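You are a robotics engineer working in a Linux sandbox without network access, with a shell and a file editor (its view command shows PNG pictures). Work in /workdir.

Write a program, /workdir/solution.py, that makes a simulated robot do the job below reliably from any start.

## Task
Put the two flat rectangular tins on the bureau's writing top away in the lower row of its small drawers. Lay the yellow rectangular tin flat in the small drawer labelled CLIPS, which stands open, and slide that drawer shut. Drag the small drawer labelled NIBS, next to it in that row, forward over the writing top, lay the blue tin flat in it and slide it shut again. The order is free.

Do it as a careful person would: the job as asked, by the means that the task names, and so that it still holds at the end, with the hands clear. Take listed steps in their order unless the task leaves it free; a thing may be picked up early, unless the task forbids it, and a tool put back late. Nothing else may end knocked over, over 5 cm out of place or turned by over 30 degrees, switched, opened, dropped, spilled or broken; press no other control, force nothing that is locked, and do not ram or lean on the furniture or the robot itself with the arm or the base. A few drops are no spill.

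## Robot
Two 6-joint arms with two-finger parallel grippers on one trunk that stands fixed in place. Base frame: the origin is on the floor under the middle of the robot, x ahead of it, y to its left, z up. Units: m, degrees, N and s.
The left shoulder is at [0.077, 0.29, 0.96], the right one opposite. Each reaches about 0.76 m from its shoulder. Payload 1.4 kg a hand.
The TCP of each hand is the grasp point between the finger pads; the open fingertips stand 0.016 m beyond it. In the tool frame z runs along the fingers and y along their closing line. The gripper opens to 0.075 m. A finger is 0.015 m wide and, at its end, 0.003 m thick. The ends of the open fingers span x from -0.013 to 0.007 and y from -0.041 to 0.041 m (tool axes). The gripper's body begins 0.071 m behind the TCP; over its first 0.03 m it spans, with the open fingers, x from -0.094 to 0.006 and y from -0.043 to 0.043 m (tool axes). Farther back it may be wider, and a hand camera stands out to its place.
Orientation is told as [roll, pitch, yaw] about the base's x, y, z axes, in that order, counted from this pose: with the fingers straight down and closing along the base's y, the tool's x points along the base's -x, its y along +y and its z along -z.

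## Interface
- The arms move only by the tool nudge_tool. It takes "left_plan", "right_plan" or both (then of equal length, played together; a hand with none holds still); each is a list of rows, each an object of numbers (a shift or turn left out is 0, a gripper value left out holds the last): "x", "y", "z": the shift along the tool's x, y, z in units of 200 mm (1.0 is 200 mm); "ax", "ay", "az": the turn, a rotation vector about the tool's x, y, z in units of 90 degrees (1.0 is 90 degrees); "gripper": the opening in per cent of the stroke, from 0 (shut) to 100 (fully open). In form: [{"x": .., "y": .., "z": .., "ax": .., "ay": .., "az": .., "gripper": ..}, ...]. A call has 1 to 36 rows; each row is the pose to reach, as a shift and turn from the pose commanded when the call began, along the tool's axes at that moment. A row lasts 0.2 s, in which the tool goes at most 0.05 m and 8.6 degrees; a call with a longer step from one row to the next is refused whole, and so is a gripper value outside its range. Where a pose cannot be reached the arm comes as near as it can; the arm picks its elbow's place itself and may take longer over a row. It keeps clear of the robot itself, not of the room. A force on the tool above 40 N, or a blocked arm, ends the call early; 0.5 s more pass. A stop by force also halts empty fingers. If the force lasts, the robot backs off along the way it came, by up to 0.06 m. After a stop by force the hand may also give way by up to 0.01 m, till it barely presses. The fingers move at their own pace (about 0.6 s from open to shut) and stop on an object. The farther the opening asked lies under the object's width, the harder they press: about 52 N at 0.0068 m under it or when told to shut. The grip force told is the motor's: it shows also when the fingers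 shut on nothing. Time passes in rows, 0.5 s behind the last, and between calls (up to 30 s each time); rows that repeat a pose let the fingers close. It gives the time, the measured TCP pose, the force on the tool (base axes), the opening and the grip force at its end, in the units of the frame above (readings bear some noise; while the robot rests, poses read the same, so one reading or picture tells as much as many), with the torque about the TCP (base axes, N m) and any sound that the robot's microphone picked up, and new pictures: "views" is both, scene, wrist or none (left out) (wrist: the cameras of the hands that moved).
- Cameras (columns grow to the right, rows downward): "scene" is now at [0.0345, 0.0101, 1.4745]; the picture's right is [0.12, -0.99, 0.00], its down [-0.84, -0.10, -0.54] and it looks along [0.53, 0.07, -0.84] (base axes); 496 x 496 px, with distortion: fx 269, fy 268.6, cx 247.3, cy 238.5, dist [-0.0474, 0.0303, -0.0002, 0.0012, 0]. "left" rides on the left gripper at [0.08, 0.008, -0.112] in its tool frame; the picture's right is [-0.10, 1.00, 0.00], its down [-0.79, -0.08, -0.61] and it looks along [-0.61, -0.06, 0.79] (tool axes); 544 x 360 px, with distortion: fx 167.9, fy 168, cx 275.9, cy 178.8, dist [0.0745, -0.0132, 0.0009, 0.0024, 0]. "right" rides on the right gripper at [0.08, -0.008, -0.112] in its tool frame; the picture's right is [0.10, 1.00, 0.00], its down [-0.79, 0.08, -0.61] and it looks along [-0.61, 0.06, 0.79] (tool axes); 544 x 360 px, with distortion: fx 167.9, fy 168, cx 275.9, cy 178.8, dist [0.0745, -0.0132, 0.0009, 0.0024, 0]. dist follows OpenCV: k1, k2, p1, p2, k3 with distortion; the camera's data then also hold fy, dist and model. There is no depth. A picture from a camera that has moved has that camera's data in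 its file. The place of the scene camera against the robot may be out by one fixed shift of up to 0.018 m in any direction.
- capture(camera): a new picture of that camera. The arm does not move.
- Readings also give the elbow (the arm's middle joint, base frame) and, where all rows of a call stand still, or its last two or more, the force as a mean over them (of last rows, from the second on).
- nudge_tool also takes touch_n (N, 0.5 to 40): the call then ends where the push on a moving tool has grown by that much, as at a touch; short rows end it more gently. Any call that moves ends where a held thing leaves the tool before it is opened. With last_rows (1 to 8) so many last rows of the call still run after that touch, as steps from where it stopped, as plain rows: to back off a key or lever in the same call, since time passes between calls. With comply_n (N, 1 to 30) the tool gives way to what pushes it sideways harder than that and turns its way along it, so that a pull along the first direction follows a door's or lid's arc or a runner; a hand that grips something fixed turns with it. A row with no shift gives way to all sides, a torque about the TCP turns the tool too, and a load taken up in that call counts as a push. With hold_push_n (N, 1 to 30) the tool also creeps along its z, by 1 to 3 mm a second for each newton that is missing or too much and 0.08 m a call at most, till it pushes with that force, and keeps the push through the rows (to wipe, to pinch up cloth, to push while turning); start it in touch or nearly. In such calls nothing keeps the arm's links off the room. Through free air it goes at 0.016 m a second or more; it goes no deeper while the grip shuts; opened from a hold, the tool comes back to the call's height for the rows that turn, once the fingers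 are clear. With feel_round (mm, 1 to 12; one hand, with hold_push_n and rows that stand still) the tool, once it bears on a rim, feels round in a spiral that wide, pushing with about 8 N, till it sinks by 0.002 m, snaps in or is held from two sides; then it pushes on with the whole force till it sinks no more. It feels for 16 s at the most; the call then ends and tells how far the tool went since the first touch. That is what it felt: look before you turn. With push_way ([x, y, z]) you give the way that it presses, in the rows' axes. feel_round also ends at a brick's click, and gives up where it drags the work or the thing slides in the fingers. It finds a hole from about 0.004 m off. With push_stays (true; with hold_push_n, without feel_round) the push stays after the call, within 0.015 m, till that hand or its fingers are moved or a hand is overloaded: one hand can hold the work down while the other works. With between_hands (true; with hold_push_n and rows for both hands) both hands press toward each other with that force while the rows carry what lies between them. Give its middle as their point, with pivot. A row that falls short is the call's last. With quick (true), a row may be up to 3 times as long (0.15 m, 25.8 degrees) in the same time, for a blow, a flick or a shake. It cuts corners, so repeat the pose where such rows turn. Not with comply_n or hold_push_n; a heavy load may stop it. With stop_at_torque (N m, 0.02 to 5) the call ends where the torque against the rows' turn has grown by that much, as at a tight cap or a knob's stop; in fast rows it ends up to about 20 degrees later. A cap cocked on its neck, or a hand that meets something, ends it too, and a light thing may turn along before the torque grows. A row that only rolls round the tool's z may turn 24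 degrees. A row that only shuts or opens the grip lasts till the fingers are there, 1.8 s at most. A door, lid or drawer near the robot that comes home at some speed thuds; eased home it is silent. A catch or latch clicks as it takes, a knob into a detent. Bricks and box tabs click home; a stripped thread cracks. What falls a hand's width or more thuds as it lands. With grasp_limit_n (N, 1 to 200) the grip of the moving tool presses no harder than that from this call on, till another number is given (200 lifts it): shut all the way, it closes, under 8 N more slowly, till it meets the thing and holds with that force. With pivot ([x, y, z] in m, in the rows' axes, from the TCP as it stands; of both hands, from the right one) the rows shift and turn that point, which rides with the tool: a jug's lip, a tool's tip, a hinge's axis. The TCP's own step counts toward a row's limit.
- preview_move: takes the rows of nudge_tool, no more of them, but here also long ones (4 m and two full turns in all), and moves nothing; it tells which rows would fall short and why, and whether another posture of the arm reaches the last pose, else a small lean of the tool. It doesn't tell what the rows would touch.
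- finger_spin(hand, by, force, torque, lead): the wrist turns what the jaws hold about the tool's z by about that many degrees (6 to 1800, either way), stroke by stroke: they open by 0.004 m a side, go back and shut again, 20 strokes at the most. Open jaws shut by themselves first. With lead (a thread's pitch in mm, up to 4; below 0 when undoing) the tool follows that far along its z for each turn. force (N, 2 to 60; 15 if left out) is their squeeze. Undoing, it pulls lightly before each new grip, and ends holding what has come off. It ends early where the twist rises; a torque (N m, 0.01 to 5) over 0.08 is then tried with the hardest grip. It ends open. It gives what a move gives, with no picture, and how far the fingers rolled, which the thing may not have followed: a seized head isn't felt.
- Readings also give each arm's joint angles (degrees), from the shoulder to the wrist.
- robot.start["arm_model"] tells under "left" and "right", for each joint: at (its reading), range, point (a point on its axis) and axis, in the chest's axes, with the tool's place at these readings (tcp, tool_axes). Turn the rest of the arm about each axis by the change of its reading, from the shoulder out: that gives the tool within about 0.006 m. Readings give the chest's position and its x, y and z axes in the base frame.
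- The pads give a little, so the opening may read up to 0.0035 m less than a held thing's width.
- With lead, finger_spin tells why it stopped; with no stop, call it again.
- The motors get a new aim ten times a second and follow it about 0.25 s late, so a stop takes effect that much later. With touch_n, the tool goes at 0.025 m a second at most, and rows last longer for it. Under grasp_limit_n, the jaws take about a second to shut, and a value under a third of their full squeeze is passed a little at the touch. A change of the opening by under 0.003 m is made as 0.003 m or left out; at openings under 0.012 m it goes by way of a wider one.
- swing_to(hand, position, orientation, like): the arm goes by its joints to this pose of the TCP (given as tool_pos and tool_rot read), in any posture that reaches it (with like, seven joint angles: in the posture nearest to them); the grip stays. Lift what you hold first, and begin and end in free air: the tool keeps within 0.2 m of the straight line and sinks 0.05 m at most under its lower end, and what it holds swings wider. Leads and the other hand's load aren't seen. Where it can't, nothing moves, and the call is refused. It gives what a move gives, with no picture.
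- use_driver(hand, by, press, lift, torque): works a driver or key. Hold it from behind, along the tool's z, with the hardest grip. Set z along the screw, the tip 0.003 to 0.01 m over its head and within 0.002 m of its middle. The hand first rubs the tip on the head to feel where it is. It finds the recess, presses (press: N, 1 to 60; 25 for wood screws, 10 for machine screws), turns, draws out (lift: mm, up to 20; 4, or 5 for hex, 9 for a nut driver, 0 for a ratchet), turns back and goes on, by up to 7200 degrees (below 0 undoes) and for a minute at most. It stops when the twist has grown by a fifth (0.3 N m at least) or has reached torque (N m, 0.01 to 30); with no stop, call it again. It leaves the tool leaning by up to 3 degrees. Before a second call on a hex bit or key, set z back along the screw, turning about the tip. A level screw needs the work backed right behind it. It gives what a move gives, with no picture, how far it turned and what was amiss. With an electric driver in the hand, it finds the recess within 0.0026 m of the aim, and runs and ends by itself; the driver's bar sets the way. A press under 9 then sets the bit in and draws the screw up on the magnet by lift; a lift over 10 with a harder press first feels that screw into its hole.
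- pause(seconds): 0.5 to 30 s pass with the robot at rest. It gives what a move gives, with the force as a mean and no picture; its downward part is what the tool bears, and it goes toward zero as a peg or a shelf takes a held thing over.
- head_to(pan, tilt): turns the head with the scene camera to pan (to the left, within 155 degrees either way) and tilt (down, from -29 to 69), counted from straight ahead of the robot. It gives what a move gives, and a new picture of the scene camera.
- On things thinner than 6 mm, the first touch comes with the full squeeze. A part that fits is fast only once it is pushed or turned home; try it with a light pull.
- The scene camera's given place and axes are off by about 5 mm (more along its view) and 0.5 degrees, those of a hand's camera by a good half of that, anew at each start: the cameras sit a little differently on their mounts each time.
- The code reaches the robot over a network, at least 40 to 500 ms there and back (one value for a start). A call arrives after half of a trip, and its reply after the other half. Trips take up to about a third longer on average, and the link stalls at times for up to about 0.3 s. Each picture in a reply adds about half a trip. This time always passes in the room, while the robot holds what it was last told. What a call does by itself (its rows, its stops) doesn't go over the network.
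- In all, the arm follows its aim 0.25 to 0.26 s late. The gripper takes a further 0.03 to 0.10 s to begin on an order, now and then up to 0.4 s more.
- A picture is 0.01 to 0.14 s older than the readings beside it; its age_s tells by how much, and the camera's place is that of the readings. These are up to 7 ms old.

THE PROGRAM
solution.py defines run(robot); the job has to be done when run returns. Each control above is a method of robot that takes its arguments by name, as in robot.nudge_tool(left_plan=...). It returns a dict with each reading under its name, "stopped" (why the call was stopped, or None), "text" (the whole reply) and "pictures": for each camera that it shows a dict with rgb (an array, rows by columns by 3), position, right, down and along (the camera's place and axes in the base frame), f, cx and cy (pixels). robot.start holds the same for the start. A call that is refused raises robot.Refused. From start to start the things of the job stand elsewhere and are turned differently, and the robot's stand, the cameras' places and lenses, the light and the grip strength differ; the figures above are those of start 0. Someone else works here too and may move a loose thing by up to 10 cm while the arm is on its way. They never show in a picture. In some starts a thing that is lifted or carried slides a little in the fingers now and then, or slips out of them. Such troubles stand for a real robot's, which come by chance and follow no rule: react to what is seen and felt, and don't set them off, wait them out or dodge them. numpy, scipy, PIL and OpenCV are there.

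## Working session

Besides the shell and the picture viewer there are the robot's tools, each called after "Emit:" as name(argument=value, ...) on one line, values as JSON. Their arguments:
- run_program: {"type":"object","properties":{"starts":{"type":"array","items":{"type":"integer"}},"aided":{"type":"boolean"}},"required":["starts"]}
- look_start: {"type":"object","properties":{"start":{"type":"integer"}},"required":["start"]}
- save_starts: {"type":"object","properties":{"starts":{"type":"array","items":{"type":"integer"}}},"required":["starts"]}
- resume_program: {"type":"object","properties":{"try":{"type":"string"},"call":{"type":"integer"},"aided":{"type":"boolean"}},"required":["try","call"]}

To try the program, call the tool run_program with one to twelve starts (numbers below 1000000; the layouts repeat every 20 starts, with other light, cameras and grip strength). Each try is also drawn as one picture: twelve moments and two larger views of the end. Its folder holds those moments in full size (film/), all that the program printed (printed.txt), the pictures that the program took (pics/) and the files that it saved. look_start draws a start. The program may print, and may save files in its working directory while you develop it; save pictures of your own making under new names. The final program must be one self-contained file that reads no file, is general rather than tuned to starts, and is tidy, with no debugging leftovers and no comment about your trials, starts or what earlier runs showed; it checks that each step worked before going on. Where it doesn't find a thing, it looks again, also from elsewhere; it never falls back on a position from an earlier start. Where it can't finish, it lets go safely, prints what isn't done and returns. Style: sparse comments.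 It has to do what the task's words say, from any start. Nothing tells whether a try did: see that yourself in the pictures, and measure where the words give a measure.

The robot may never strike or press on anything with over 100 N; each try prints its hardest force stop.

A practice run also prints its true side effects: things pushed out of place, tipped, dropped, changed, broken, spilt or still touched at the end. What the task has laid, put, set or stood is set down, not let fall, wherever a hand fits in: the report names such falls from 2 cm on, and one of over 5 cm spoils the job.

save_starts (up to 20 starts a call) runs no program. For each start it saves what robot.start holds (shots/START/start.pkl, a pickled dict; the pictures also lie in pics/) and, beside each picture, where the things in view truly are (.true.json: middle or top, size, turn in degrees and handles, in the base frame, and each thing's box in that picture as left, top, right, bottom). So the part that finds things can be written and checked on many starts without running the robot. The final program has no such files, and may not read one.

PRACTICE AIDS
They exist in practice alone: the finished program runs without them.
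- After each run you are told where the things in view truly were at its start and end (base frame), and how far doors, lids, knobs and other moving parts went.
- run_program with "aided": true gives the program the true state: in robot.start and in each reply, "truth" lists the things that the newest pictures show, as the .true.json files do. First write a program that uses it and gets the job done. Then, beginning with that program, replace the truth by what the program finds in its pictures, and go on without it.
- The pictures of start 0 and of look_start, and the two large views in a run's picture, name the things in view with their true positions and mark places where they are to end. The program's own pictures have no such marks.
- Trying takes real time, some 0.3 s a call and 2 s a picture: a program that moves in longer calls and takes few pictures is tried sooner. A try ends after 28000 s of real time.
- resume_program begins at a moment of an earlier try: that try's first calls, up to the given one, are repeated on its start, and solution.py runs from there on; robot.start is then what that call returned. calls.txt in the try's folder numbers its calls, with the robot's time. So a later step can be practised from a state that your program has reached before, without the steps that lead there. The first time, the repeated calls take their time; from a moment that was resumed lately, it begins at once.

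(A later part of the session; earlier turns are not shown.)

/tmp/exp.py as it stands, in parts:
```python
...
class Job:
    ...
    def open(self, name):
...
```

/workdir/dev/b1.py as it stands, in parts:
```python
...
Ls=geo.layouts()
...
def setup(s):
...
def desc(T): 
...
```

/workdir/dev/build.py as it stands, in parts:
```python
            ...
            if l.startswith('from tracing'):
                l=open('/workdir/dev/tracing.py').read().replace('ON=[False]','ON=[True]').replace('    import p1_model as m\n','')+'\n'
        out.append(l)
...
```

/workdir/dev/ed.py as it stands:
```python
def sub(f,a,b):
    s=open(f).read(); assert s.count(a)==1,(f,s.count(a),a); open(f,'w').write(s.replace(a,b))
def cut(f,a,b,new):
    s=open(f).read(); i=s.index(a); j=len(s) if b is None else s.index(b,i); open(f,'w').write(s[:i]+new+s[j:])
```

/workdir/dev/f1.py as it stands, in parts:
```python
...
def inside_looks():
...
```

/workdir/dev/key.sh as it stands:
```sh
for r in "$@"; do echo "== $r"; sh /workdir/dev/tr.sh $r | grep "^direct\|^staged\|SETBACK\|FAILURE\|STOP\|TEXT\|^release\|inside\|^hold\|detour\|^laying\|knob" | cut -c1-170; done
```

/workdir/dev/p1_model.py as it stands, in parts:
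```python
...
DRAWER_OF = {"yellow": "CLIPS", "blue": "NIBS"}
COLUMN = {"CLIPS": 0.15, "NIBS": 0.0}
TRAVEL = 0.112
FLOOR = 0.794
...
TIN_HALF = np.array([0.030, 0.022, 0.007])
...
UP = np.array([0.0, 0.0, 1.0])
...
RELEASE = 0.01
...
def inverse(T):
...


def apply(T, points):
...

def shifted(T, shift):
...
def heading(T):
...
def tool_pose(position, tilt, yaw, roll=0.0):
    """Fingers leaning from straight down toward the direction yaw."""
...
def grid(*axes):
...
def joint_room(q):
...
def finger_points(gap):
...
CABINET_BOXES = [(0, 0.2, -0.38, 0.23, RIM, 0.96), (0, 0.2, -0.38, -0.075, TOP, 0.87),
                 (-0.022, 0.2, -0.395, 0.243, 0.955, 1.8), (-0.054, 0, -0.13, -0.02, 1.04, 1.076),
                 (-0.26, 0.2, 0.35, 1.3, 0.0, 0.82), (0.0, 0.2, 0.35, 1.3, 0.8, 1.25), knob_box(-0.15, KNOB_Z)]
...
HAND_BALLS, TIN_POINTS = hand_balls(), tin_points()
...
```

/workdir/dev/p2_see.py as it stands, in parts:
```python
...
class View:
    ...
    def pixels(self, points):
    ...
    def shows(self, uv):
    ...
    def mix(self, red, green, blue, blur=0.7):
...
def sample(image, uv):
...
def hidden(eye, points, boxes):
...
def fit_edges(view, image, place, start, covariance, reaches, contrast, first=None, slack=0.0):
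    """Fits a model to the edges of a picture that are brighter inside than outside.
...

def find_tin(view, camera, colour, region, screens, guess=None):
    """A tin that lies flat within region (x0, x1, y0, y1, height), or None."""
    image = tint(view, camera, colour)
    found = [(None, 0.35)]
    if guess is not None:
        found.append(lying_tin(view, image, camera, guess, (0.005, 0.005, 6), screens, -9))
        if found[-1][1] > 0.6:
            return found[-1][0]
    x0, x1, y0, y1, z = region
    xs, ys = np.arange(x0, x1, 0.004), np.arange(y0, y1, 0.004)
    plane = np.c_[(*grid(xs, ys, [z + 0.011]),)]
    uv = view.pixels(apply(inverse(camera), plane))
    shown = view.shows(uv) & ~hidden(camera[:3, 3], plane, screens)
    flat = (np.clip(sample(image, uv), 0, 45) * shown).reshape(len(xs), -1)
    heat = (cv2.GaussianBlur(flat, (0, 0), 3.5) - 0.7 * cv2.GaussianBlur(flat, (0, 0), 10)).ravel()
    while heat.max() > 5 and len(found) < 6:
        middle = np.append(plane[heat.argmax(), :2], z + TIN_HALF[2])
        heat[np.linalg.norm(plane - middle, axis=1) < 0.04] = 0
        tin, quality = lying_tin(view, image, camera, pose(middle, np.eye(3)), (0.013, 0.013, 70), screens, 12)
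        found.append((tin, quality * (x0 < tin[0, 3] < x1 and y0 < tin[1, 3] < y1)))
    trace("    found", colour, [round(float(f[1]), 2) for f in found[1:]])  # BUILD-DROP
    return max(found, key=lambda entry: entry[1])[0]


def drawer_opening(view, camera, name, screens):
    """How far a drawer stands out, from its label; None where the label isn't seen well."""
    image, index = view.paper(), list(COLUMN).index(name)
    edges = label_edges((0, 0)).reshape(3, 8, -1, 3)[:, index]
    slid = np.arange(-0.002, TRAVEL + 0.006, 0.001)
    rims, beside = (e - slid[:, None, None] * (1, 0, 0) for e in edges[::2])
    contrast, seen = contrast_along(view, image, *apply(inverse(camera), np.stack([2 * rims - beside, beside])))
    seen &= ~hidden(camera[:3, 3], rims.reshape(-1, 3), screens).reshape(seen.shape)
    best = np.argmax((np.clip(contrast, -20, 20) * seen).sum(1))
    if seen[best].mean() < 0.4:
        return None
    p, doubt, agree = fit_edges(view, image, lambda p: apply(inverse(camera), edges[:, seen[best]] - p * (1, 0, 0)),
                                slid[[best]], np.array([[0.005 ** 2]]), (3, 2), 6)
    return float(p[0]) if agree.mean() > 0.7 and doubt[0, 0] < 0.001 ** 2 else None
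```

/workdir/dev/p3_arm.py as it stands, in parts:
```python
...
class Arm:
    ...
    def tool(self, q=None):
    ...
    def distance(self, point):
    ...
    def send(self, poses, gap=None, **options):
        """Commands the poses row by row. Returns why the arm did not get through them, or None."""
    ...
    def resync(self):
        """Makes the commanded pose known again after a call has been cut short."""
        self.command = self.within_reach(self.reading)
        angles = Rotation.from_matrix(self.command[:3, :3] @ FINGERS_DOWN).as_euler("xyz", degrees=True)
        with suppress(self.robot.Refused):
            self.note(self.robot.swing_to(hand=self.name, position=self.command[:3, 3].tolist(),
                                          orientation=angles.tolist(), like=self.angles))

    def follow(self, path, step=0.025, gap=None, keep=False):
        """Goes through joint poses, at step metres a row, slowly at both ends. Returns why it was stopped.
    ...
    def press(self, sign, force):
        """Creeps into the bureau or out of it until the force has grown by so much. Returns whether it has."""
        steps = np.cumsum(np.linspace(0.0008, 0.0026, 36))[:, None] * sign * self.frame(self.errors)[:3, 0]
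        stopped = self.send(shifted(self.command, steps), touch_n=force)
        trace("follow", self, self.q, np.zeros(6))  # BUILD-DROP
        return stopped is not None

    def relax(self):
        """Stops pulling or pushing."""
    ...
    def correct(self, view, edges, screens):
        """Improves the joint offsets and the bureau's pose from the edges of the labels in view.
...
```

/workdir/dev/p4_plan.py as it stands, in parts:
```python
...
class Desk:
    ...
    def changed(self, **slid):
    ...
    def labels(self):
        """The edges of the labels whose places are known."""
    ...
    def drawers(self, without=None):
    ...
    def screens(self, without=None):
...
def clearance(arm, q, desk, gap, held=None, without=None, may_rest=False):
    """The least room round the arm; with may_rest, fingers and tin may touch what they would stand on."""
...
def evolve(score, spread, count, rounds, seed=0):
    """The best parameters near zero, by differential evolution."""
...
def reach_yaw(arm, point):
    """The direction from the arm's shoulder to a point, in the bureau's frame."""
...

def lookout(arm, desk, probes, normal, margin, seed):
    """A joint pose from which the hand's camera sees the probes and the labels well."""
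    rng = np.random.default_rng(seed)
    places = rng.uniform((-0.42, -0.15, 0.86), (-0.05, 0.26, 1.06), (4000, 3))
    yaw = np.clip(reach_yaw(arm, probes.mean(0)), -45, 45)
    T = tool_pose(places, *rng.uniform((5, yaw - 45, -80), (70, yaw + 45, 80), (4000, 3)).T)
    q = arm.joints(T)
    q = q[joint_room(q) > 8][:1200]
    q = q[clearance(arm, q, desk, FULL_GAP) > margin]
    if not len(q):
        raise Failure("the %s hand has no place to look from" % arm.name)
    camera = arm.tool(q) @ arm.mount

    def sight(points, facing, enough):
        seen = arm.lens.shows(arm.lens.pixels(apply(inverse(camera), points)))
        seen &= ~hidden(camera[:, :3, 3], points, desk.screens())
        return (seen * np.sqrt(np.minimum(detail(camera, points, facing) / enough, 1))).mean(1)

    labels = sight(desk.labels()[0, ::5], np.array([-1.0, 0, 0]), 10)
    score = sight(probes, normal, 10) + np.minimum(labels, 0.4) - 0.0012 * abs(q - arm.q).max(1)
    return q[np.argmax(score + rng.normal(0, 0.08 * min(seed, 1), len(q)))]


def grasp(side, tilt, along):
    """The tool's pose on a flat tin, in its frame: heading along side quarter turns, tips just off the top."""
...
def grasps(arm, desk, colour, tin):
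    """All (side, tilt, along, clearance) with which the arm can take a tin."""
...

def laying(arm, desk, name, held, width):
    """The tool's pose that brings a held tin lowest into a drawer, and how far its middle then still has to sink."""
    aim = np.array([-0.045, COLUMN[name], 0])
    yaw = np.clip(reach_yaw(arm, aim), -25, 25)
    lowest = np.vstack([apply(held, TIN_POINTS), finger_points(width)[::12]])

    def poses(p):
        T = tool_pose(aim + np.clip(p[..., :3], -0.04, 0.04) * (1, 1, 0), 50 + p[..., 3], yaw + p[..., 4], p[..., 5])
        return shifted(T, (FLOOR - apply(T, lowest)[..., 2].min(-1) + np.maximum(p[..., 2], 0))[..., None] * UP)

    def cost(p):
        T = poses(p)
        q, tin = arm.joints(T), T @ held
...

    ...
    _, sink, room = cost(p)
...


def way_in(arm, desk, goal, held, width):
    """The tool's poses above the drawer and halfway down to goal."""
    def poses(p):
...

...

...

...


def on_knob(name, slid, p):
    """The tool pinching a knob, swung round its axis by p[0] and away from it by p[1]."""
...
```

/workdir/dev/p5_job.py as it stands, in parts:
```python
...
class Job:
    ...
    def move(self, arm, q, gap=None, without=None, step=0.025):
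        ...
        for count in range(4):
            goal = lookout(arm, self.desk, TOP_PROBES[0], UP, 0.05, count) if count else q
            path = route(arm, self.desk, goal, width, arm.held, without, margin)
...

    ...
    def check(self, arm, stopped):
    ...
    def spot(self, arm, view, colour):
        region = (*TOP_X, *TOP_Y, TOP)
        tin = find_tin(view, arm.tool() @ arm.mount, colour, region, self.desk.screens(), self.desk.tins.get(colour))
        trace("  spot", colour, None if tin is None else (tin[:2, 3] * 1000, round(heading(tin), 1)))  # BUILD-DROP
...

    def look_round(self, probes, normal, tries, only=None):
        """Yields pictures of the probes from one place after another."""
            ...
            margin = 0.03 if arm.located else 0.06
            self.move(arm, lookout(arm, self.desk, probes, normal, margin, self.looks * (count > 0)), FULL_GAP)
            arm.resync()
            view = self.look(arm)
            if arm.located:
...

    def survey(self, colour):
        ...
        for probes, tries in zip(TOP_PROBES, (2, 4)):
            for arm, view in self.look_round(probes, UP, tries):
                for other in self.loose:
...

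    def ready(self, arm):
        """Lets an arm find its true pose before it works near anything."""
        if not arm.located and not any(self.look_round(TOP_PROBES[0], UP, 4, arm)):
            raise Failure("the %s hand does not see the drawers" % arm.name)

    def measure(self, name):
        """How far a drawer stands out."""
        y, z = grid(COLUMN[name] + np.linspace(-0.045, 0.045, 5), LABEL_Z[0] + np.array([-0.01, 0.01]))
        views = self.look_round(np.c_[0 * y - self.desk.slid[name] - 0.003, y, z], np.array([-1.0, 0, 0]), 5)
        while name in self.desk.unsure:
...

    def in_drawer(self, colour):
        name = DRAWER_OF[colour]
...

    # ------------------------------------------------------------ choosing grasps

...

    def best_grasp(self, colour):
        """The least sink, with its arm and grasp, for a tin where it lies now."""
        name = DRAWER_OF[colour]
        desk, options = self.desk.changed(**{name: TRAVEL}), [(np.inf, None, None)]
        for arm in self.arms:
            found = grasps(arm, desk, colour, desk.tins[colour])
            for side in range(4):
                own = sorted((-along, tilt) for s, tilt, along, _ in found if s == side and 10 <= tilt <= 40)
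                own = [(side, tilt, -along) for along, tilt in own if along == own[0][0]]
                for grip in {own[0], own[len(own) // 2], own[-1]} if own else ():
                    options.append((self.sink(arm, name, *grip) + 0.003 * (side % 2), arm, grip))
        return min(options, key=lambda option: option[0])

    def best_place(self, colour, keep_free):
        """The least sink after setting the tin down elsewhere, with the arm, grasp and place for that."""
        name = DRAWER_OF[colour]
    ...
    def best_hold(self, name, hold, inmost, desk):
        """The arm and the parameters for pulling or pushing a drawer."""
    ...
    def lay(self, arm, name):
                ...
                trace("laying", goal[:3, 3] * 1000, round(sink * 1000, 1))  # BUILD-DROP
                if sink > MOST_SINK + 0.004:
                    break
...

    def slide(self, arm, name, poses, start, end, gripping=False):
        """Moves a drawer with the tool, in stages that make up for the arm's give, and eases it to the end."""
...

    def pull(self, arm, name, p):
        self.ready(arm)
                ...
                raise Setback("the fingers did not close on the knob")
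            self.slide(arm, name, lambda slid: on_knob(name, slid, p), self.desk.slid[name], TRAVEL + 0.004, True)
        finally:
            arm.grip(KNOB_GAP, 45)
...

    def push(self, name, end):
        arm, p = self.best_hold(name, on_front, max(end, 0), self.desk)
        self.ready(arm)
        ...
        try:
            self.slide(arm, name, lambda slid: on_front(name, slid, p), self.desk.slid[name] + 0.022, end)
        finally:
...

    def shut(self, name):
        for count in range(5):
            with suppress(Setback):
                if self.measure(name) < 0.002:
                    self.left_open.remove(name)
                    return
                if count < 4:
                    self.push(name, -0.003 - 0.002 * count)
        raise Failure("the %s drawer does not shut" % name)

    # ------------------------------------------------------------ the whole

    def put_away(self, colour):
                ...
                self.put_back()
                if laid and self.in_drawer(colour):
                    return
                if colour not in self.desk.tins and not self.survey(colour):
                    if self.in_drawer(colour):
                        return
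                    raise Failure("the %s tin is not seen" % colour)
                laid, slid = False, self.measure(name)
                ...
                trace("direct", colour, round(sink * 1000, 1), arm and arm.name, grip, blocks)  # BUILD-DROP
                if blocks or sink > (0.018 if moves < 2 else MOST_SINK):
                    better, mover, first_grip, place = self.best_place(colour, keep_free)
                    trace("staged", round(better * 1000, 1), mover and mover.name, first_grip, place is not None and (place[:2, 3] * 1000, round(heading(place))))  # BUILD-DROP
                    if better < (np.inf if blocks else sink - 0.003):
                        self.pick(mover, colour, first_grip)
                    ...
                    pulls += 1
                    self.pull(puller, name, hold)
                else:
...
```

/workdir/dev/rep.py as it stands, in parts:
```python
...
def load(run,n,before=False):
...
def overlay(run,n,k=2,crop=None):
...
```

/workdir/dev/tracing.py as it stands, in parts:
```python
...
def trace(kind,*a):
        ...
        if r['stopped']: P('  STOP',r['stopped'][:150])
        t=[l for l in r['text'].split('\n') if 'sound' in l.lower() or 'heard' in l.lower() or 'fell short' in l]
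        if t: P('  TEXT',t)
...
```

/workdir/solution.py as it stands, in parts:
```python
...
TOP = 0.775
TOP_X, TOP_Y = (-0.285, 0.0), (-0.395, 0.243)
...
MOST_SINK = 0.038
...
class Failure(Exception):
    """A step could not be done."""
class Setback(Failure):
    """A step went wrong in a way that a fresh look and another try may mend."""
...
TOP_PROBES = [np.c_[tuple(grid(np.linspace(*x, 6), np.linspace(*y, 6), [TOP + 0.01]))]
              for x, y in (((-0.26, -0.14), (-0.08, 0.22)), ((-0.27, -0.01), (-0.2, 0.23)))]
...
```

```bash
cd /workdir/dev; python3 - <<'E'
from ed import *
cut('p2_see.py','    p, doubt, agree = fit_edges(view, image, lambda p: apply(inverse(camera), edges[:, seen[best]]',None,'''    p, doubt, agree = fit_edges(view, image, lambda p: apply(inverse(camera), edges[:, seen[best]] - p),
                                np.array([slid[best], 0, 0]), np.diag([0.006, 0.001, 0.001]) ** 2, (4, 3, 2), 6, slack=0.0007)
    return float(p[0]) if agree.mean() > 0.7 and doubt[0, 0] < 0.0016 ** 2 else None


def lies_inside(view, camera, name, screens):
    """Whether a drawer shows the label of a tin in its true size at the height of a tin that lies flat."""
    xs, ys = np.arange(-0.1, 0.04, 0.001), COLUMN[name] + np.arange(-0.062, 0.062, 0.001)
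    plane = np.c_[tuple(grid(xs, ys, [FLOOR + 2 * TIN_HALF[2]]))]
    uv = view.pixels(apply(inverse(camera), plane))
    shown = (view.shows(uv) & ~hidden(camera[:3, 3], plane, screens)).reshape(len(xs), -1)
    shown = cv2.erode(shown.astype(np.uint8), np.ones((5, 5))) > 0
    if shown.sum() < 1500:
        return False
    white = sample(view.mix(0, 0, 1, 0.5), uv).reshape(shown.shape) * shown
    wood, paper = np.median(white[shown]), np.sort(white[shown])[-150]
    bright = cv2.morphologyEx((white > 0.55 * wood + 0.45 * paper).astype(np.uint8), cv2.MORPH_CLOSE, np.ones((3, 3)))
    for outline in cv2.findContours(bright, cv2.RETR_EXTERNAL, cv2.CHAIN_APPROX_SIMPLE)[0]:
        short, long = sorted(cv2.minAreaRect(outline)[1])
        if 12 < short < 20 and 29 < long < 38 and cv2.contourArea(outline) > 0.82 * short * long:
            return bool(paper > 1.8 * wood + 12)
    return False
''')
E
cat > h2.py <<'E'
from rep import *
import p2_see
def go(run,name,ns):
    E=pickle.load(open(f'/tmp/err_{run}.pkl','rb')); out=[]
    for n in ns:
        a,d,v=load(run,n); a.errors=E[n]; a.steady=np.median([E[k] for k in E if abs(k-n)<6 ],0) if 0 else E[n]; a.doubt=np.diag([.1]*6+[.0005]*3+[.05])**2
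        d.unsure={name}; a.correct(v,d.labels(),d.screens())
        r=drawer_opening(v,a.tool()@a.mount,name,d.screens(name)); out.append('%d:%s'%(n,'-' if r is None else '%.1f'%(r*1000)))
    print(run,name,' '.join(out))
go('015_start19','CLIPS',range(24,77))
go('015_start12','NIBS',range(74,108))
go('015_start19','NIBS',range(54,77))
from f1 import inside_looks
r=[]
for run,n,col,l in inside_looks():
    a,d,v=load(run,n); r.append(int(lies_inside(v,a.tool()@a.mount,DRAWER_OF[col],d.drawers()+CABINET_BOXES)))
print(r)
E
python3 h2.py
```

```text
015_start19 CLIPS 24:4.0 25:- 26:- 27:- 28:- 29:- 30:- 31:- 32:- 33:- 34:- 35:- 36:- 37:- 38:- 39:- 40:- 41:- 42:3.3 43:3.1 44:- 45:- 46:- 47:- 48:- 49:- 50:3.7 51:- 52:3.2 53:- 54:- 55:3.2 56:3.5 57:2.4 58:2.9 59:3.1 60:- 61:- 62:- 63:- 64:- 65:- 66:- 67:- 68:- 69:- 70:3.6 71:- 72:- 73:- 74:- 75:- 76:3.1
015_start12 NIBS 74:- 75:- 76:- 77:- 78:- 79:- 80:- 81:- 82:- 83:111.3 84:- 85:111.0 86:- 87:111.6 88:- 89:- 90:111.1 91:111.8 92:111.6 93:111.6 94:- 95:111.8 96:111.9 97:111.6 98:- 99:- 100:111.5 101:111.5 102:111.4 103:- 104:- 105:111.2 106:111.2 107:-
015_start19 NIBS 54:- 55:- 56:- 57:1.4 58:1.7 59:- 60:- 61:- 62:3.7 63:- 64:- 65:- 66:- 67:3.3 68:3.1 69:- 70:2.6 71:- 72:- 73:- 74:- 75:- 76:-
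[1, 1, 1, 1, 1, 1, 1, 1, 0, 1, 1, 1, 0, 1, 1, 1, 1, 0, 1, 1, 0, 1, 1, 1, 1, 0, 1, 1, 1]
```

```bash
cd /workdir/dev; cat > h3.py <<'E'
from rep import *
import p2_see
orig=p2_see.fit_edges
ims=[]
for run,name,ns in (('015_start19','CLIPS',(36,37,38,39,40)),('015_start12','NIBS',(75,76,78,79))):
    E=pickle.load(open(f'/tmp/err_{run}.pkl','rb'))
    for n in ns:
        a,d,v=load(run,n); a.errors=E[n]
        def spy(*x,**k):
            r=orig(*x,**k); print(n,r[0]*1000,np.sqrt(r[1][0,0])*1000,r[2].mean(),len(r[2])); return r
        p2_see.fit_edges=spy
        drawer_opening(v,a.tool()@a.mount,name,d.screens(name)); p2_see.fit_edges=orig
        ims.append(overlay(run,n,1))
cv2.imwrite('/tmp/m.png',np.vstack([np.hstack(ims[i:i+3]) for i in range(0,9,3)]))
E
python3 h3.py
```

```text
36 [ 3.6  0.2 -0.1] 1.8578941007237848 1.0 24
37 [ 3.8  0.1 -0.1] 1.735459027816098 1.0 24
38 [2.7 0.2 0.1] 1.9046140235171214 1.0 24
39 [ 3.6  0.5 -0.1] 1.7046035836692819 0.9583333333333334 24
40 [ 2.5 -0.  -0.1] 1.8922139140060446 1.0 24
75 [100.8   0.2   0.2] 4.937315746006514 0.875 24
76 [109.1  -0.3   0.1] 2.635269789931589 1.0 24
78 [109.9   0.2  -0.2] 2.3935679636252223 0.9583333333333334 24
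79 [110.7  -0.1   0.1] 2.491449284251025 1.0 24
```

View /tmp/m.png

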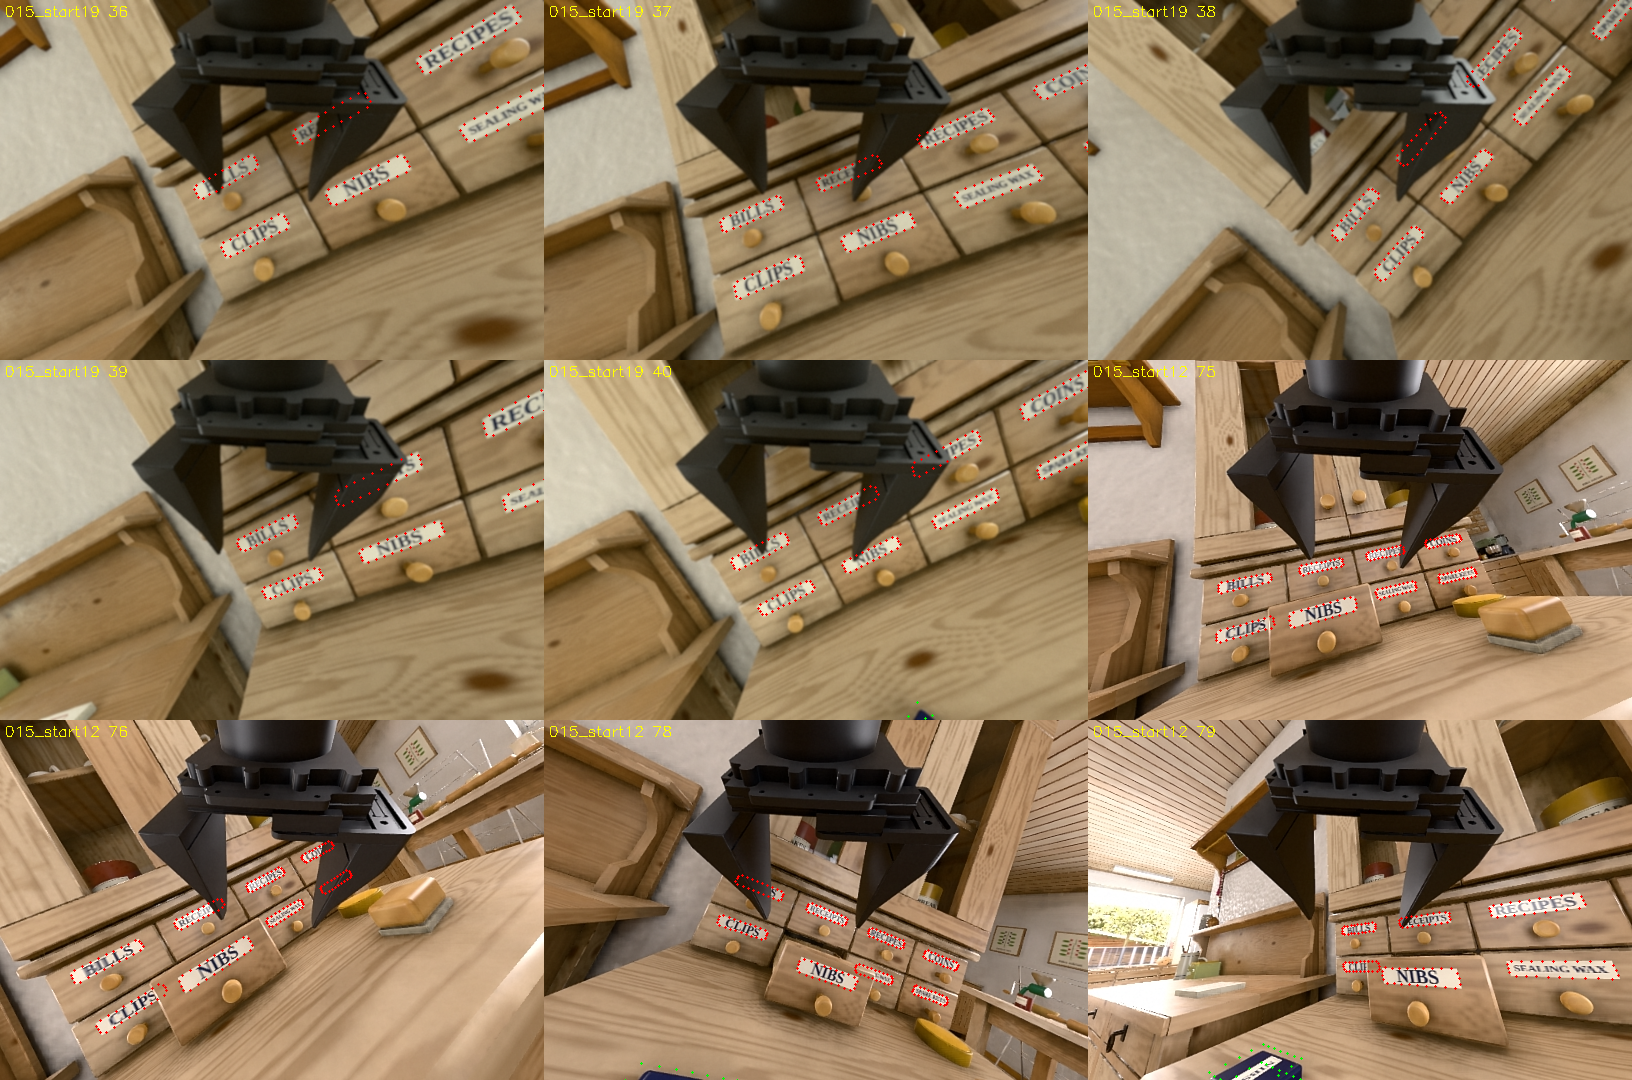

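```bash
cd /workdir/dev; python3 - <<'E'
from ed import *
sub('p2_see.py','0.0016 ** 2','0.0018 ** 2')
sub('p4_plan.py','def lookout(arm, desk, probes, normal, margin, seed):','def lookout(arm, desk, probes, margin, seed):')
sub('p4_plan.py','sees the probes and the labels well."""','sees the probes from above, and the labels."""')
sub('p4_plan.py','def sight(points, facing, enough):','def sight(points, facing):')
sub('p4_plan.py','/ enough, 1)','/ 10, 1)')
sub('p4_plan.py','np.array([-1.0, 0, 0]), 10)','np.array([-1.0, 0, 0]))')
sub('p4_plan.py','sight(probes, normal, 10)','sight(probes, UP)')
cut('p4_plan.py','def laying(','def way_in(','''def laying(arm, desk, name, held, width, effort=1):
    """The tool's pose that brings a held tin lowest into a drawer, and how far its middle then still has to sink."""
    aim = np.array([-0.045, COLUMN[name], 0])
    yaw = np.clip(reach_yaw(arm, aim), -25, 25)
    lowest = np.vstack([apply(held, TIN_POINTS), finger_points(width)[::12]])

    def joints(p):
        T = tool_pose(aim + np.clip(p[..., :3], -0.04, 0.04) * (1, 1, 0), 55 + p[..., 3], yaw + p[..., 4], p[..., 5])
        T = shifted(T, (FLOOR - apply(T, lowest)[..., 2].min(-1) + np.maximum(p[..., 2], 0))[..., None] * UP)
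        return arm.joints(T, 31)

    def cost(p):
        q = joints(p)
        T = arm.tool(q)
        tin = T @ held
        corners, room = apply(tin, TIN_POINTS), clearance(arm, q, desk, width + RELEASE, held, may_rest=True)
        outside = np.maximum(corners[..., 0].max(-1) + 0.018, 0) * 0.1
        outside += np.maximum(0.02 - desk.slid[name] - corners[..., 0].min(-1), 0)
        outside += np.maximum(abs(corners[..., 1] - COLUMN[name]).max(-1) - 0.057, 0)
        short = np.maximum(0.0045 - room, 0) + outside + 0.0003 * np.maximum(3 - joint_room(q), 0)
        steep = 0.002 * np.maximum(np.degrees(np.arccos(np.minimum(abs(tin[..., 2, 2]), 1))) - 48, 0)
        sink, fall = tin[..., 2, 3] - FLOOR - TIN_HALF[2], corners[..., 2].min(-1) - FLOOR
        total = sink + 0.5 * fall + 6 * short + steep + 0.03 * abs(T[..., 2, 1]) - 0.1 * room
        return total, np.where((room > 0.002) & (outside < 0.003), sink, np.inf)

    spread = np.array([0.014, 0.012, 0.015, 10, 10, 6])
    best = np.array([evolve(lambda p: -cost(p)[0], spread, 48, 45, seed) for seed in range(effort)])
    total, sink = cost(best)
    return arm.tool(joints(best[total.argmin()])), sink[total.argmin()]


''')
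E
cat > h4.py <<'E'
from b1 import *
from multiprocessing import Pool
def go(s):
    A,d=setup(s); d.tins={}; out=[]
    out.append(f'{s} O {Ls[s]["O"][:2]*1000} yaw {heading(A[0].bureau):.0f}')
    for name,dd in(('CLIPS',d),('NIBS',d.changed(CLIPS=0,NIBS=TRAVEL))):
        for a in A:
            if a.distance((-0.05, COLUMN[name], FLOOR))>0.74: continue
            for al,eff in ((0.013,1),(0.013,3),(0.02,1)):
                t=time.time(); tl=(10,15,20,25,30,35,40); r=[laying(a,dd,name,inverse(grasp(0,phi,al)),.044,eff) for phi in tl]; f=np.array([x[1] for x in r])
                if not np.isfinite(f.min()): continue
                T=r[f.argmin()][0]; held=inverse(grasp(0,tl[f.argmin()],al))
                out.append(f"  {name} {a.name[0]} {al} e{eff} {(f*1000).round()} fall {apply(T@held,TIN_POINTS)[:,2].min()*1000-794:.0f} {desc(T)} j3 {a.joints(T)[2]:.0f} {(time.time()-t)/7:.2f}s")
    return out
for o in Pool(2).map(go,[0,2,12,15]): print('\n'.join(o))
E
OMP_NUM_THREADS=1 python3 h4.py
```

```text
0 O [765. -64.] yaw 0
  CLIPS l 0.013 e1 [20. 21. 22. 23. 25. 26. 28.] fall 0 [-39.9 168.  840.6] tilt 55 yaw -0 slope 0 j3 31 0.12s
  CLIPS l 0.013 e3 [20. 21. 22. 23. 25. 26. 28.] fall 0 [-40.1 167.8 840.5] tilt 55 yaw -0 slope -0 j3 31 0.35s
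  CLIPS l 0.02 e1 [15. 16. 17. 15. 13. 15. 19.] fall -1 [-25.  159.7 833.2] tilt 61 yaw -0 slope -0 j3 31 0.11s
  NIBS r 0.013 e1 [21. 23. 24. 26. 27. 29. 31.] fall -0 [-37.8 -10.  842. ] tilt 57 yaw 13 slope 4 j3 31 0.13s
  NIBS r 0.013 e3 [22. 23. 24. 26. 27. 29. 31.] fall 2 [-42.  -16.1 842.8] tilt 56 yaw 6 slope 2 j3 31 0.41s
  NIBS r 0.02 e1 [17. 19. 19. 16. 24. 26. 27.] fall -1 [-23.4 -11.  838.7] tilt 64 yaw 0 slope -0 j3 31 0.13s
2 O [ 765. -264.] yaw 0
  CLIPS r 0.013 e1 [17. 18. 19. 13. 12. 10. 15.] fall -0 [-29.1 140.9 825.2] tilt 56 yaw 0 slope 0 j3 31 0.13s
  CLIPS r 0.013 e3 [17. 18. 19. 13. 12. 13. 14.] fall -1 [-27. 142. 828.] tilt 57 yaw 0 slope 0 j3 31 0.37s
  CLIPS r 0.02 e1 [13. 14. 16. 13. 11. 10. inf] fall -0 [-27. 142. 828.] tilt 57 yaw -0 slope -0 j3 31 0.12s
  NIBS r 0.013 e1 [11. 12.  9.  7.  5.  3.  2.] fall -2 [-33.9  -7.4 814.4] tilt 47 yaw -0 slope -0 j3 31 0.14s
  NIBS r 0.013 e3 [11. 11.  9.  7.  5.  3.  2.] fall -2 [-33.9  -7.4 814.4] tilt 47 yaw -0 slope -0 j3 31 0.39s
  NIBS r 0.02 e1 [16. 14. 10.  7.  5.  3.  1.] fall -2 [-33.8  -6.8 814.5] tilt 47 yaw 0 slope 0 j3 31 0.13s
12 O [ 765. -164.] yaw 0
  CLIPS l 0.013 e1 [33. 32. 34. 35. 36. 38. 39.] fall 11 [-45.9 169.4 852.4] tilt 63 yaw -17 slope -5 j3 31 0.11s
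  CLIPS l 0.013 e3 [33. 32. 34. 35. 37. 38. 39.] fall 11 [-45.9 169.4 852.4] tilt 63 yaw -17 slope -5 j3 31 0.33s
  CLIPS l 0.02 e1 [27. 27. 29. 30. 33. 34. 36.] fall 3 [-52.2 169.5 852.9] tilt 61 yaw -18 slope -8 j3 31 0.13s
  CLIPS r 0.013 e1 [29. 29. 31. 32. 33. 35. 36.] fall 8 [-44.8 134.3 849.1] tilt 60 yaw 12 slope 5 j3 31 0.13s
  CLIPS r 0.013 e3 [29. 29. 30. 32. 33. 35. 36.] fall 8 [-44.8 134.3 849.1] tilt 60 yaw 12 slope 5 j3 31 0.35s
  CLIPS r 0.02 e1 [24. 23. 26. 28. 29. 31. 33.] fall 2 [-40.5 136.1 848.3] tilt 61 yaw 15 slope 5 j3 31 0.13s
  NIBS r 0.013 e1 [13. 15. 11. 10.  8.  7.  6.] fall -0 [-32.   -8.7 818.7] tilt 51 yaw 0 slope 0 j3 31 0.14s
  NIBS r 0.013 e3 [13. 15. 11. 10.  8.  7.  8.] fall -2 [-30.2  -7.5 820.9] tilt 52 yaw 0 slope -0 j3 31 0.36s
  NIBS r 0.02 e1 [11. 11. 11.  9.  8.  6.  6.] fall -2 [-30.2  -7.5 822.4] tilt 52 yaw -0 slope 0 j3 31 0.12s
15 O [765.  36.] yaw 0
  CLIPS l 0.013 e1 [12. 13. 10.  9.  7.  5.  6.] fall -3 [-31.4 157.5 819.2] tilt 50 yaw 0 slope -0 j3 31 0.11s
  CLIPS l 0.013 e3 [12. 13. 10.  9.  7.  5.  6.] fall -3 [-31.4 157.5 819.2] tilt 50 yaw 0 slope -0 j3 31 0.36s
  CLIPS l 0.02 e1 [10. 10. 11.  8.  7.  5.  5.] fall -1 [-31.4 157.4 818.7] tilt 50 yaw -0 slope 0 j3 31 0.13s
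  NIBS l 0.013 e1 [25. 28. 29. 29. 30. 32. 34.] fall 4 [-43.2  14.9 846.3] tilt 58 yaw -12 slope -4 j3 31 0.13s
  NIBS l 0.013 e3 [25. 26. 29. 30. 32. 33. 34.] fall 4 [-43.2  14.9 846.3] tilt 58 yaw -12 slope -4 j3 31 0.39s
  NIBS l 0.02 e1 [20. 21. 23. 25. 27. 28. 30.] fall -2 [-42.5  14.4 846. ] tilt 58 yaw -13 slope -5 j3 31 0.14s
  NIBS r 0.013 e1 [36. 37. 36. 38. 39. 40. 41.] fall 13 [-57.8 -24.  857.2] tilt 62 yaw 17 slope 8 j3 31 0.11s
  NIBS r 0.013 e3 [35. 36. 36. 37. 39. 40. 41.] fall 12 [-56.4 -23.9 856.6] tilt 63 yaw 15 slope 6 j3 31 0.33s
  NIBS r 0.02 e1 [30. 30. 31. 32. 34. 36. 37.] fall 7 [-51.1 -19.6 855.1] tilt 64 yaw 19 slope 8 j3 31 0.12s
```

```bash
cd /workdir/dev; python3 - <<'E'
from ed import *
sub('p4_plan.py','held, width, effort=1):','held, width):')
sub('p4_plan.py','''    spread = np.array([0.014, 0.012, 0.015, 10, 10, 6])
    best = np.array([evolve(lambda p: -cost(p)[0], spread, 48, 45, seed) for seed in range(effort)])
    total, sink = cost(best)
    return arm.tool(joints(best[total.argmin()])), sink[total.argmin()]
''','''    p = evolve(lambda p: -cost(p)[0], np.array([0.014, 0.012, 0.015, 10, 10, 6]), 48, 50)
    return arm.tool(joints(p)), float(cost(p)[1])
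''')
f='p5_job.py'
sub(f,'lookout(arm, self.desk, TOP_PROBES[0], UP, 0.05, count)','lookout(arm, self.desk, TOP_PROBES[0], 0.05, count)')
sub(f,'def look_round(self, probes, normal, tries, only=None):','def look_round(self, probes, tries, only=None):')
sub(f,'probes, normal, margin, self.looks','probes, margin, self.looks')
sub(f,'            arm.resync()\n','')
sub(f,'self.look_round(probes, UP, tries)','self.look_round(probes, tries)')
sub(f,'self.look_round(TOP_PROBES[0], UP, 4, arm)','self.look_round(TOP_PROBES[0], 4, arm)')
sub(f,'y, z], np.array([-1.0, 0, 0]), 5)','y, z], 6)')
cut(f,'    def in_drawer(','    # ------------------------------------------------------------ choosing','''    def in_drawer(self, name):
        if self.measure(name) < 0.06:
            return False
        x, y = grid(np.linspace(-0.075, -0.015, 5), COLUMN[name] + np.linspace(-0.035, 0.035, 5))
        for arm, view in self.look_round(np.c_[x, y, 0 * x + FLOOR + 2 * TIN_HALF[2]], 4):
            inside = lies_inside(view, arm.tool() @ arm.mount, name, self.desk.drawers() + CABINET_BOXES)
            trace("  inside", inside)  # BUILD-DROP
            if inside:
                return True
        return False

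''')
cut(f,'    def best_grasp(','    def best_place(','''    def best_grasp(self, colour):
        """The least sink, with its arm and grasp, for a tin where it lies now."""
        name, tin = DRAWER_OF[colour], self.desk.tins[colour]
        desk, options = self.desk.changed(**{name: TRAVEL}), [(np.inf, np.inf, None, None)]
        for arm in self.arms:
            farthest = {}
            for side, tilt, along, room in grasps(arm, desk, colour, tin):
                if 10 <= tilt <= 40 and farthest.setdefault((side, tilt), along) == along:
                    sink = self.sink(arm, name, side, tilt, along)
                    ease = min(joint_room(arm.joints(tin @ grasp(side, tilt, along))), 14)
                    cost = sink + 0.003 * (side % 2) - 0.0004 * ease - 0.4 * min(room, 0.01)
                    options.append((cost, sink, arm, (side, tilt, along)))
        return min(options, key=lambda option: option[0])[1:]

''')
sub(f,'if sink > MOST_SINK + 0.004:','if sink > MOST_SINK + 0.007:')
cut(f,'    def slide(','    def pull(','''    def slide(self, arm, name, poses, start, end, force):
        """Moves a drawer with the tool, in stages that make up for the arm's give; with a force, on to its stop."""
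        pulls = end > start
        self.desk.unsure.add(name)
        try:
            for count, slid in enumerate(np.linspace(start, end, 2 + int(abs(end - start) / 0.026))[1:]):
                stopped = arm.follow([arm.joints(poses(slid))], 0.008, keep=count > 0)
                if pulls and arm.gap < 0.007:
                    raise Setback("the knob slipped out of the fingers")
                self.check(arm, stopped)
            if force:
                arm.press(-1 if pulls else 1, force)
        finally:
            slid = float(np.clip(poses(0)[0, 3] - arm.tool()[0, 3], 0, TRAVEL))
            self.desk.slid[name] = slid if pulls else min(slid, self.desk.slid[name])
            arm.relax()

''')
sub(f,'''            self.slide(arm, name, lambda slid: on_knob(name, slid, p), self.desk.slid[name], TRAVEL + 0.004, True)
''','''            start = self.desk.slid[name]
            self.slide(arm, name, lambda slid: on_knob(name, slid, p), start, max(TRAVEL - 0.006, start + 0.001), force)
''')
sub(f,'def pull(self, arm, name, p):','def pull(self, arm, name, p, force):')
sub(f,'def push(self, name, end):','def push(self, name, end, force=None):')
sub(f,'self.best_hold(name, on_front, max(end, 0), self.desk)','self.best_hold(name, on_front, 0 if force else end, self.desk)')
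sub(f,'self.desk.slid[name] + 0.022, end)','self.desk.slid[name] + 0.022, end, force)')
cut(f,'    def shut(','    # ------------------------------------------------------------ the whole','''    def shut(self, name):
        for force in (7, 14, 21, 28, None):
            with suppress(Setback):
                if self.measure(name) < 0.002:
                    self.left_open.remove(name)
                    return
                if force:
                    self.push(name, 0.008, force)
        raise Failure("the %s drawer does not shut" % name)

''')
sub(f,'if laid and self.in_drawer(colour):','if laid and self.in_drawer(name):')
sub(f,'''                    if self.in_drawer(colour):
                        return
''','''                    if self.in_drawer(name):
                        return
                    if laid:
                        print("The %s tin was let go inside the %s drawer, but is not seen lying flat." % (colour, name))
                        return
''')
sub(f,'sink > (0.018 if moves < 2 else MOST_SINK)','sink > (0.027 if moves < 2 else MOST_SINK)')
sub(f,'sink - 0.003)','sink - 0.006)')
sub(f,'self.pull(puller, name, hold)','self.pull(puller, name, hold, min(5 * pulls ** 2, 25))')
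sub('p3_arm.py','''has grown by so much. Returns whether it has."""''','''has grown by so much."""''')
sub('p3_arm.py','''        stopped = self.send(shifted(self.command, steps), touch_n=force)
        trace("follow", self, self.q, np.zeros(6))  # BUILD-DROP
        return stopped is not None
''','''        self.send(shifted(self.command, steps), touch_n=force)
        trace("follow", self, self.q, np.zeros(6))  # BUILD-DROP
''')
sub('p3_arm.py','''        with suppress(self.robot.Refused):
''','''        trace("  resync")  # BUILD-DROP
        with suppress(self.robot.Refused):
''')
sub('p3_arm.py','''like=self.angles))
''','''like=self.angles))
            trace("  synced", (self.reading - self.command)[:3, 3] * 1000)  # BUILD-DROP
''')
sub('tracing.py',"or 'fell short' in l]","or 'out of reach' in l]")
sub('p2_see.py','def find_tin(view, camera, colour, region, screens, guess=None):\n    """A tin that lies flat within region (x0, x1, y0, y1, height), or None."""','def find_tin(view, camera, colour, screens, guess=None):\n    """The pose of a tin that lies flat on the writing top, or None."""')
sub('p2_see.py','''    x0, x1, y0, y1, z = region
''','''    (x0, x1), (y0, y1) = TOP_X, TOP_Y
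''')
sub('p2_see.py','np.c_[(*grid(xs, ys, [z + 0.011]),)]','np.c_[tuple(grid(xs, ys, [TOP + 0.011]))]')
sub('p2_see.py',':2], z + TIN_HALF[2])',':2], TOP + TIN_HALF[2])')
sub(f,'''        region = (*TOP_X, *TOP_Y, TOP)
''','')
sub(f,'colour, region, self.desk.screens(), self.desk.tins','colour, self.desk.screens(), self.desk.tins')
E
sed -i 's/|^laying\\|knob"/|^laying\\|knob\\|moving\\|resync"/' key.sh; python3 build.py; python3 -m pyflakes ../solution.py 2>&1 | head
```

```text
1530 lines
python3.13: No module named pyflakes
```

Emit:
run_program(starts=[19,1,12])

```text
start 19: the program ran to its end; ended at 386 s after 183 calls; force stops 0; side effects: none; picture: runs/017_start19/film.png
truly, at the start (base frame, m): paper clip tin middle [0.694, -0.299, 0.782], turned -165.0 degrees; pigeon clips top [0.686, -0.44, 0.794], turned -90.0 degrees; clips drawer middle [0.686, -0.408, 0.812], slid to 0.112 (shut 0.0, open 0.112); nibs drawer middle [0.536, -0.52, 0.812], slid to 0.0 (shut 0.0, open 0.112); nib tin middle [0.594, -0.275, 0.782], turned -153.0 degrees; beeswax tin middle [0.27, -0.396, 0.787], turned 180.0 degrees; polishing block middle [0.332, -0.266, 0.792], turned -170.0 degrees; coins drawer middle [0.236, -0.52, 0.897], slid to 0.0 (shut 0.0, open 0.112); spare keys drawer middle [0.236, -0.52, 0.812], slid to 0.0 (shut 0.0, open 0.112); recipes drawer middle [0.386, -0.52, 0.897], slid to 0.0 (shut 0.0, open 0.112); sealing wax drawer middle [0.386, -0.52, 0.812], slid to 0.0 (shut 0.0, open 0.112); jams tin middle [0.392, -0.551, 1.051], turned 178.0 degrees; receipts drawer middle [0.536, -0.52, 0.897], slid to 0.0 (shut 0.0, open 0.112); right cookbook cupboard door middle [0.308, -0.454, 1.287], turned to 0.0 degrees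 (shut 0.0, open 100.0); top bureau drawer middle [0.46, -0.357, 0.648], slid to 0.0 (shut 0.0, open 0.304); soups tin middle [0.528, -0.55, 1.051], turned -175.0 degrees
truly, at the end (base frame, m): clips drawer middle [0.686, -0.52, 0.812], slid to -0.0 (shut 0.0, open 0.112); nibs drawer middle [0.536, -0.52, 0.812], slid to -0.0 (shut 0.0, open 0.112); polishing block middle [0.332, -0.266, 0.792], turned -170.0 degrees; beeswax tin middle [0.27, -0.396, 0.787], turned 180.0 degrees; recipes drawer middle [0.386, -0.52, 0.897], slid to 0.0 (shut 0.0, open 0.112); jams tin middle [0.392, -0.551, 1.051], turned 178.0 degrees; coins drawer middle [0.236, -0.52, 0.897], slid to 0.0 (shut 0.0, open 0.112); sealing wax drawer middle [0.386, -0.52, 0.812], slid to 0.0 (shut 0.0, open 0.112); spare keys drawer middle [0.236, -0.52, 0.812], slid to 0.0 (shut 0.0, open 0.112); right cookbook cupboard door middle [0.308, -0.454, 1.287], turned to 0.0 degrees (shut 0.0, open 100.0); receipts drawer middle [0.536, -0.52, 0.897], slid to 0.0 (shut 0.0, open 0.112); mocha cup middle [0.341, -0.536, 1.307], turned 129.0 degrees; top bureau drawer middle [0.46, -0.357, 0.648], slid to 0.0 (shut 0.0, open 0.304); mocha cup middle [0.447, -0.54, 1.307], turned 130.0 degrees; cakes tin middle [0.654, -0.553, 1.051], turned 176.0 degrees; left cookbook cupboard door middle [0.612, -0.454, 1.287], turned to 0.0 degrees (shut 0.0, open 100.0)
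truly, parts that move: clips drawer slides from 0 (shut) to 112 (open) mm: 112 at the start, -0 to 112 on the way, -0 at the end; nibs drawer slides from 0 (shut) to 112 (open) mm: 0 at the start, 0 to 112 on the way, -0 at the end; coins drawer slides from 0 (shut) to 112 (open) mm: 0 at the start, 0 to 0 on the way, 0 at the end; spare keys drawer slides from 0 (shut) to 112 (open) mm: 0 at the start, 0 to 0 on the way, 0 at the end; recipes drawer slides from 0 (shut) to 112 (open) mm: 0 at the start, 0 to 0 on the way, 0 at the end; sealing wax drawer slides from 0 (shut) to 112 (open) mm: 0 at the start, 0 to 0 on the way, 0 at the end; receipts drawer slides from 0 (shut) to 112 (open) mm: 0 at the start, 0 to 0 on the way, 0 at the end; right cookbook cupboard door turns from 0 (shut) to 100 (open) degrees: 0 at the start, 0 to 0 on the way, 0 at the end

start 1: the program ran to its end; ended at 280 s after 142 calls; force stops 0; side effects: paper clip tin was let fall 4 cm into its place; picture: runs/017_start1/film.png
truly, at the start (base frame, m): paper clip tin middle [0.404, -0.317, 0.782], turned 58.0 degrees; pigeon clips top [0.549, -0.498, 0.794], turned -45.0 degrees; clips drawer middle [0.526, -0.475, 0.812], slid to 0.112 (shut 0.0, open 0.112); nibs drawer middle [0.5, -0.66, 0.812], slid to 0.0 (shut 0.0, open 0.112); nib tin middle [0.307, -0.492, 0.782], turned -166.0 degrees; receipts drawer middle [0.5, -0.66, 0.897], slid to 0.0 (shut 0.0, open 0.112); polishing block middle [0.159, -0.642, 0.792], turned -125.0 degrees; cakes tin middle [0.606, -0.6, 1.051], turned -139.0 degrees; bills drawer middle [0.606, -0.554, 0.897], slid to 0.0 (shut 0.0, open 0.112); recipes drawer middle [0.394, -0.766, 0.897], slid to 0.0 (shut 0.0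, open 0.112); left cookbook cupboard door middle [0.506, -0.56, 1.287], turned to 0.0 degrees (shut 0.0, open 100.0); sealing wax drawer middle [0.394, -0.766, 0.812], slid to 0.0 (shut 0.0, open 0.112); beeswax tin middle [0.224, -0.761, 0.787], turned -135.0 degrees; top bureau drawer middle [0.33, -0.599, 0.648], slid to 0.0 (shut 0.0, open 0.304); bread tin middle [0.331, -0.874, 1.051], turned -148.0 degrees; mocha cup middle [0.526, -0.657, 1.307], turned 174.0 degrees
truly, at the end (base frame, m): 
truly, parts that move: clips drawer slides from 0 (shut) to 112 (open) mm: 112 at the start, 112 to 112 on the way, 112 at the end; nibs drawer slides from 0 (shut) to 112 (open) mm: 0 at the start, 0 to 0 on the way, 0 at the end; receipts drawer slides from 0 (shut) to 112 (open) mm: 0 at the start, 0 to 0 on the way, 0 at the end; bills drawer slides from 0 (shut) to 112 (open) mm: 0 at the start, 0 to 0 on the way, 0 at the end; recipes drawer slides from 0 (shut) to 112 (open) mm: 0 at the start, 0 to 0 on the way, 0 at the end; left cookbook cupboard door turns from 0 (shut) to 100 (open) degrees: 0 at the start, 0 to 0 on the way, 0 at the end; sealing wax drawer slides from 0 (shut) to 112 (open) mm: 0 at the start, 0 to 0 on the way, 0 at the end; top bureau drawer slides from 0 (shut) to 304 (open) mm: 0 at the start, 0 to 0 on the way, 0 at the end
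Trouble: the yellow tin is not seen
Trouble: the yellow tin is not seen
Not done: the yellow tin is not seen lying in the CLIPS drawer.
Not done: the CLIPS drawer is not shut.

start 12: the program ran to its end; ended at 315 s after 145 calls; force stops 1, the hardest at 40 N; side effects: none; picture: runs/017_start12/film.png
truly, at the start (base frame, m): paper clip tin middle [0.58, -0.002, 0.782], turned 44.0 degrees; clips drawer middle [0.708, -0.014, 0.812], slid to 0.112 (shut 0.0, open 0.112); nibs drawer middle [0.82, -0.164, 0.812], slid to 0.0 (shut 0.0, open 0.112); nib tin middle [0.515, -0.194, 0.782], turned 159.0 degrees; polishing block middle [0.566, -0.366, 0.792], turned -80.0 degrees; beeswax tin middle [0.696, -0.43, 0.787], turned -90.0 degrees; top bureau drawer middle [0.657, -0.24, 0.648], slid to 0.0 (shut 0.0, open 0.304)
truly, at the end (base frame, m): clips drawer middle [0.82, -0.014, 0.812], slid to -0.0 (shut 0.0, open 0.112); nibs drawer middle [0.819, -0.164, 0.812], slid to 0.0015 (shut 0.0, open 0.112); polishing block middle [0.566, -0.366, 0.792], turned -80.0 degrees; label pad middle [0.65, 0.4, 0.807], turned 0.0 degrees
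truly, parts that move: clips drawer slides from 0 (shut) to 112 (open) mm: 112 at the start, -0 to 112 on the way, -0 at the end; nibs drawer slides from 0 (shut) to 112 (open) mm: 0 at the start, 0 to 112 on the way, 1.5 at the end; top bureau drawer slides from 0 (shut) to 304 (open) mm: 0 at the start, 0 to 0 on the way, 0 at the end; bills drawer slides from 0 (shut) to 112 (open) mm: 0 at the start, 0 to 0 on the way, 0 at the end; receipts drawer slides from 0 (shut) to 112 (open) mm: 0 at the start, 0 to 0 on the way, -0 at the end; recipes drawer slides from 0 (shut) to 112 (open) mm: 0 at the start, 0 to 0 on the way, 0 at the end; sealing wax drawer slides from 0 (shut) to 112 (open) mm: 0 at the start, 0 to 0 on the way, 0 at the end; left cookbook cupboard door turns from 0 (shut) to 100 (open) degrees: 0 at the start, 0 to 0 on the way, 0 at the end
```

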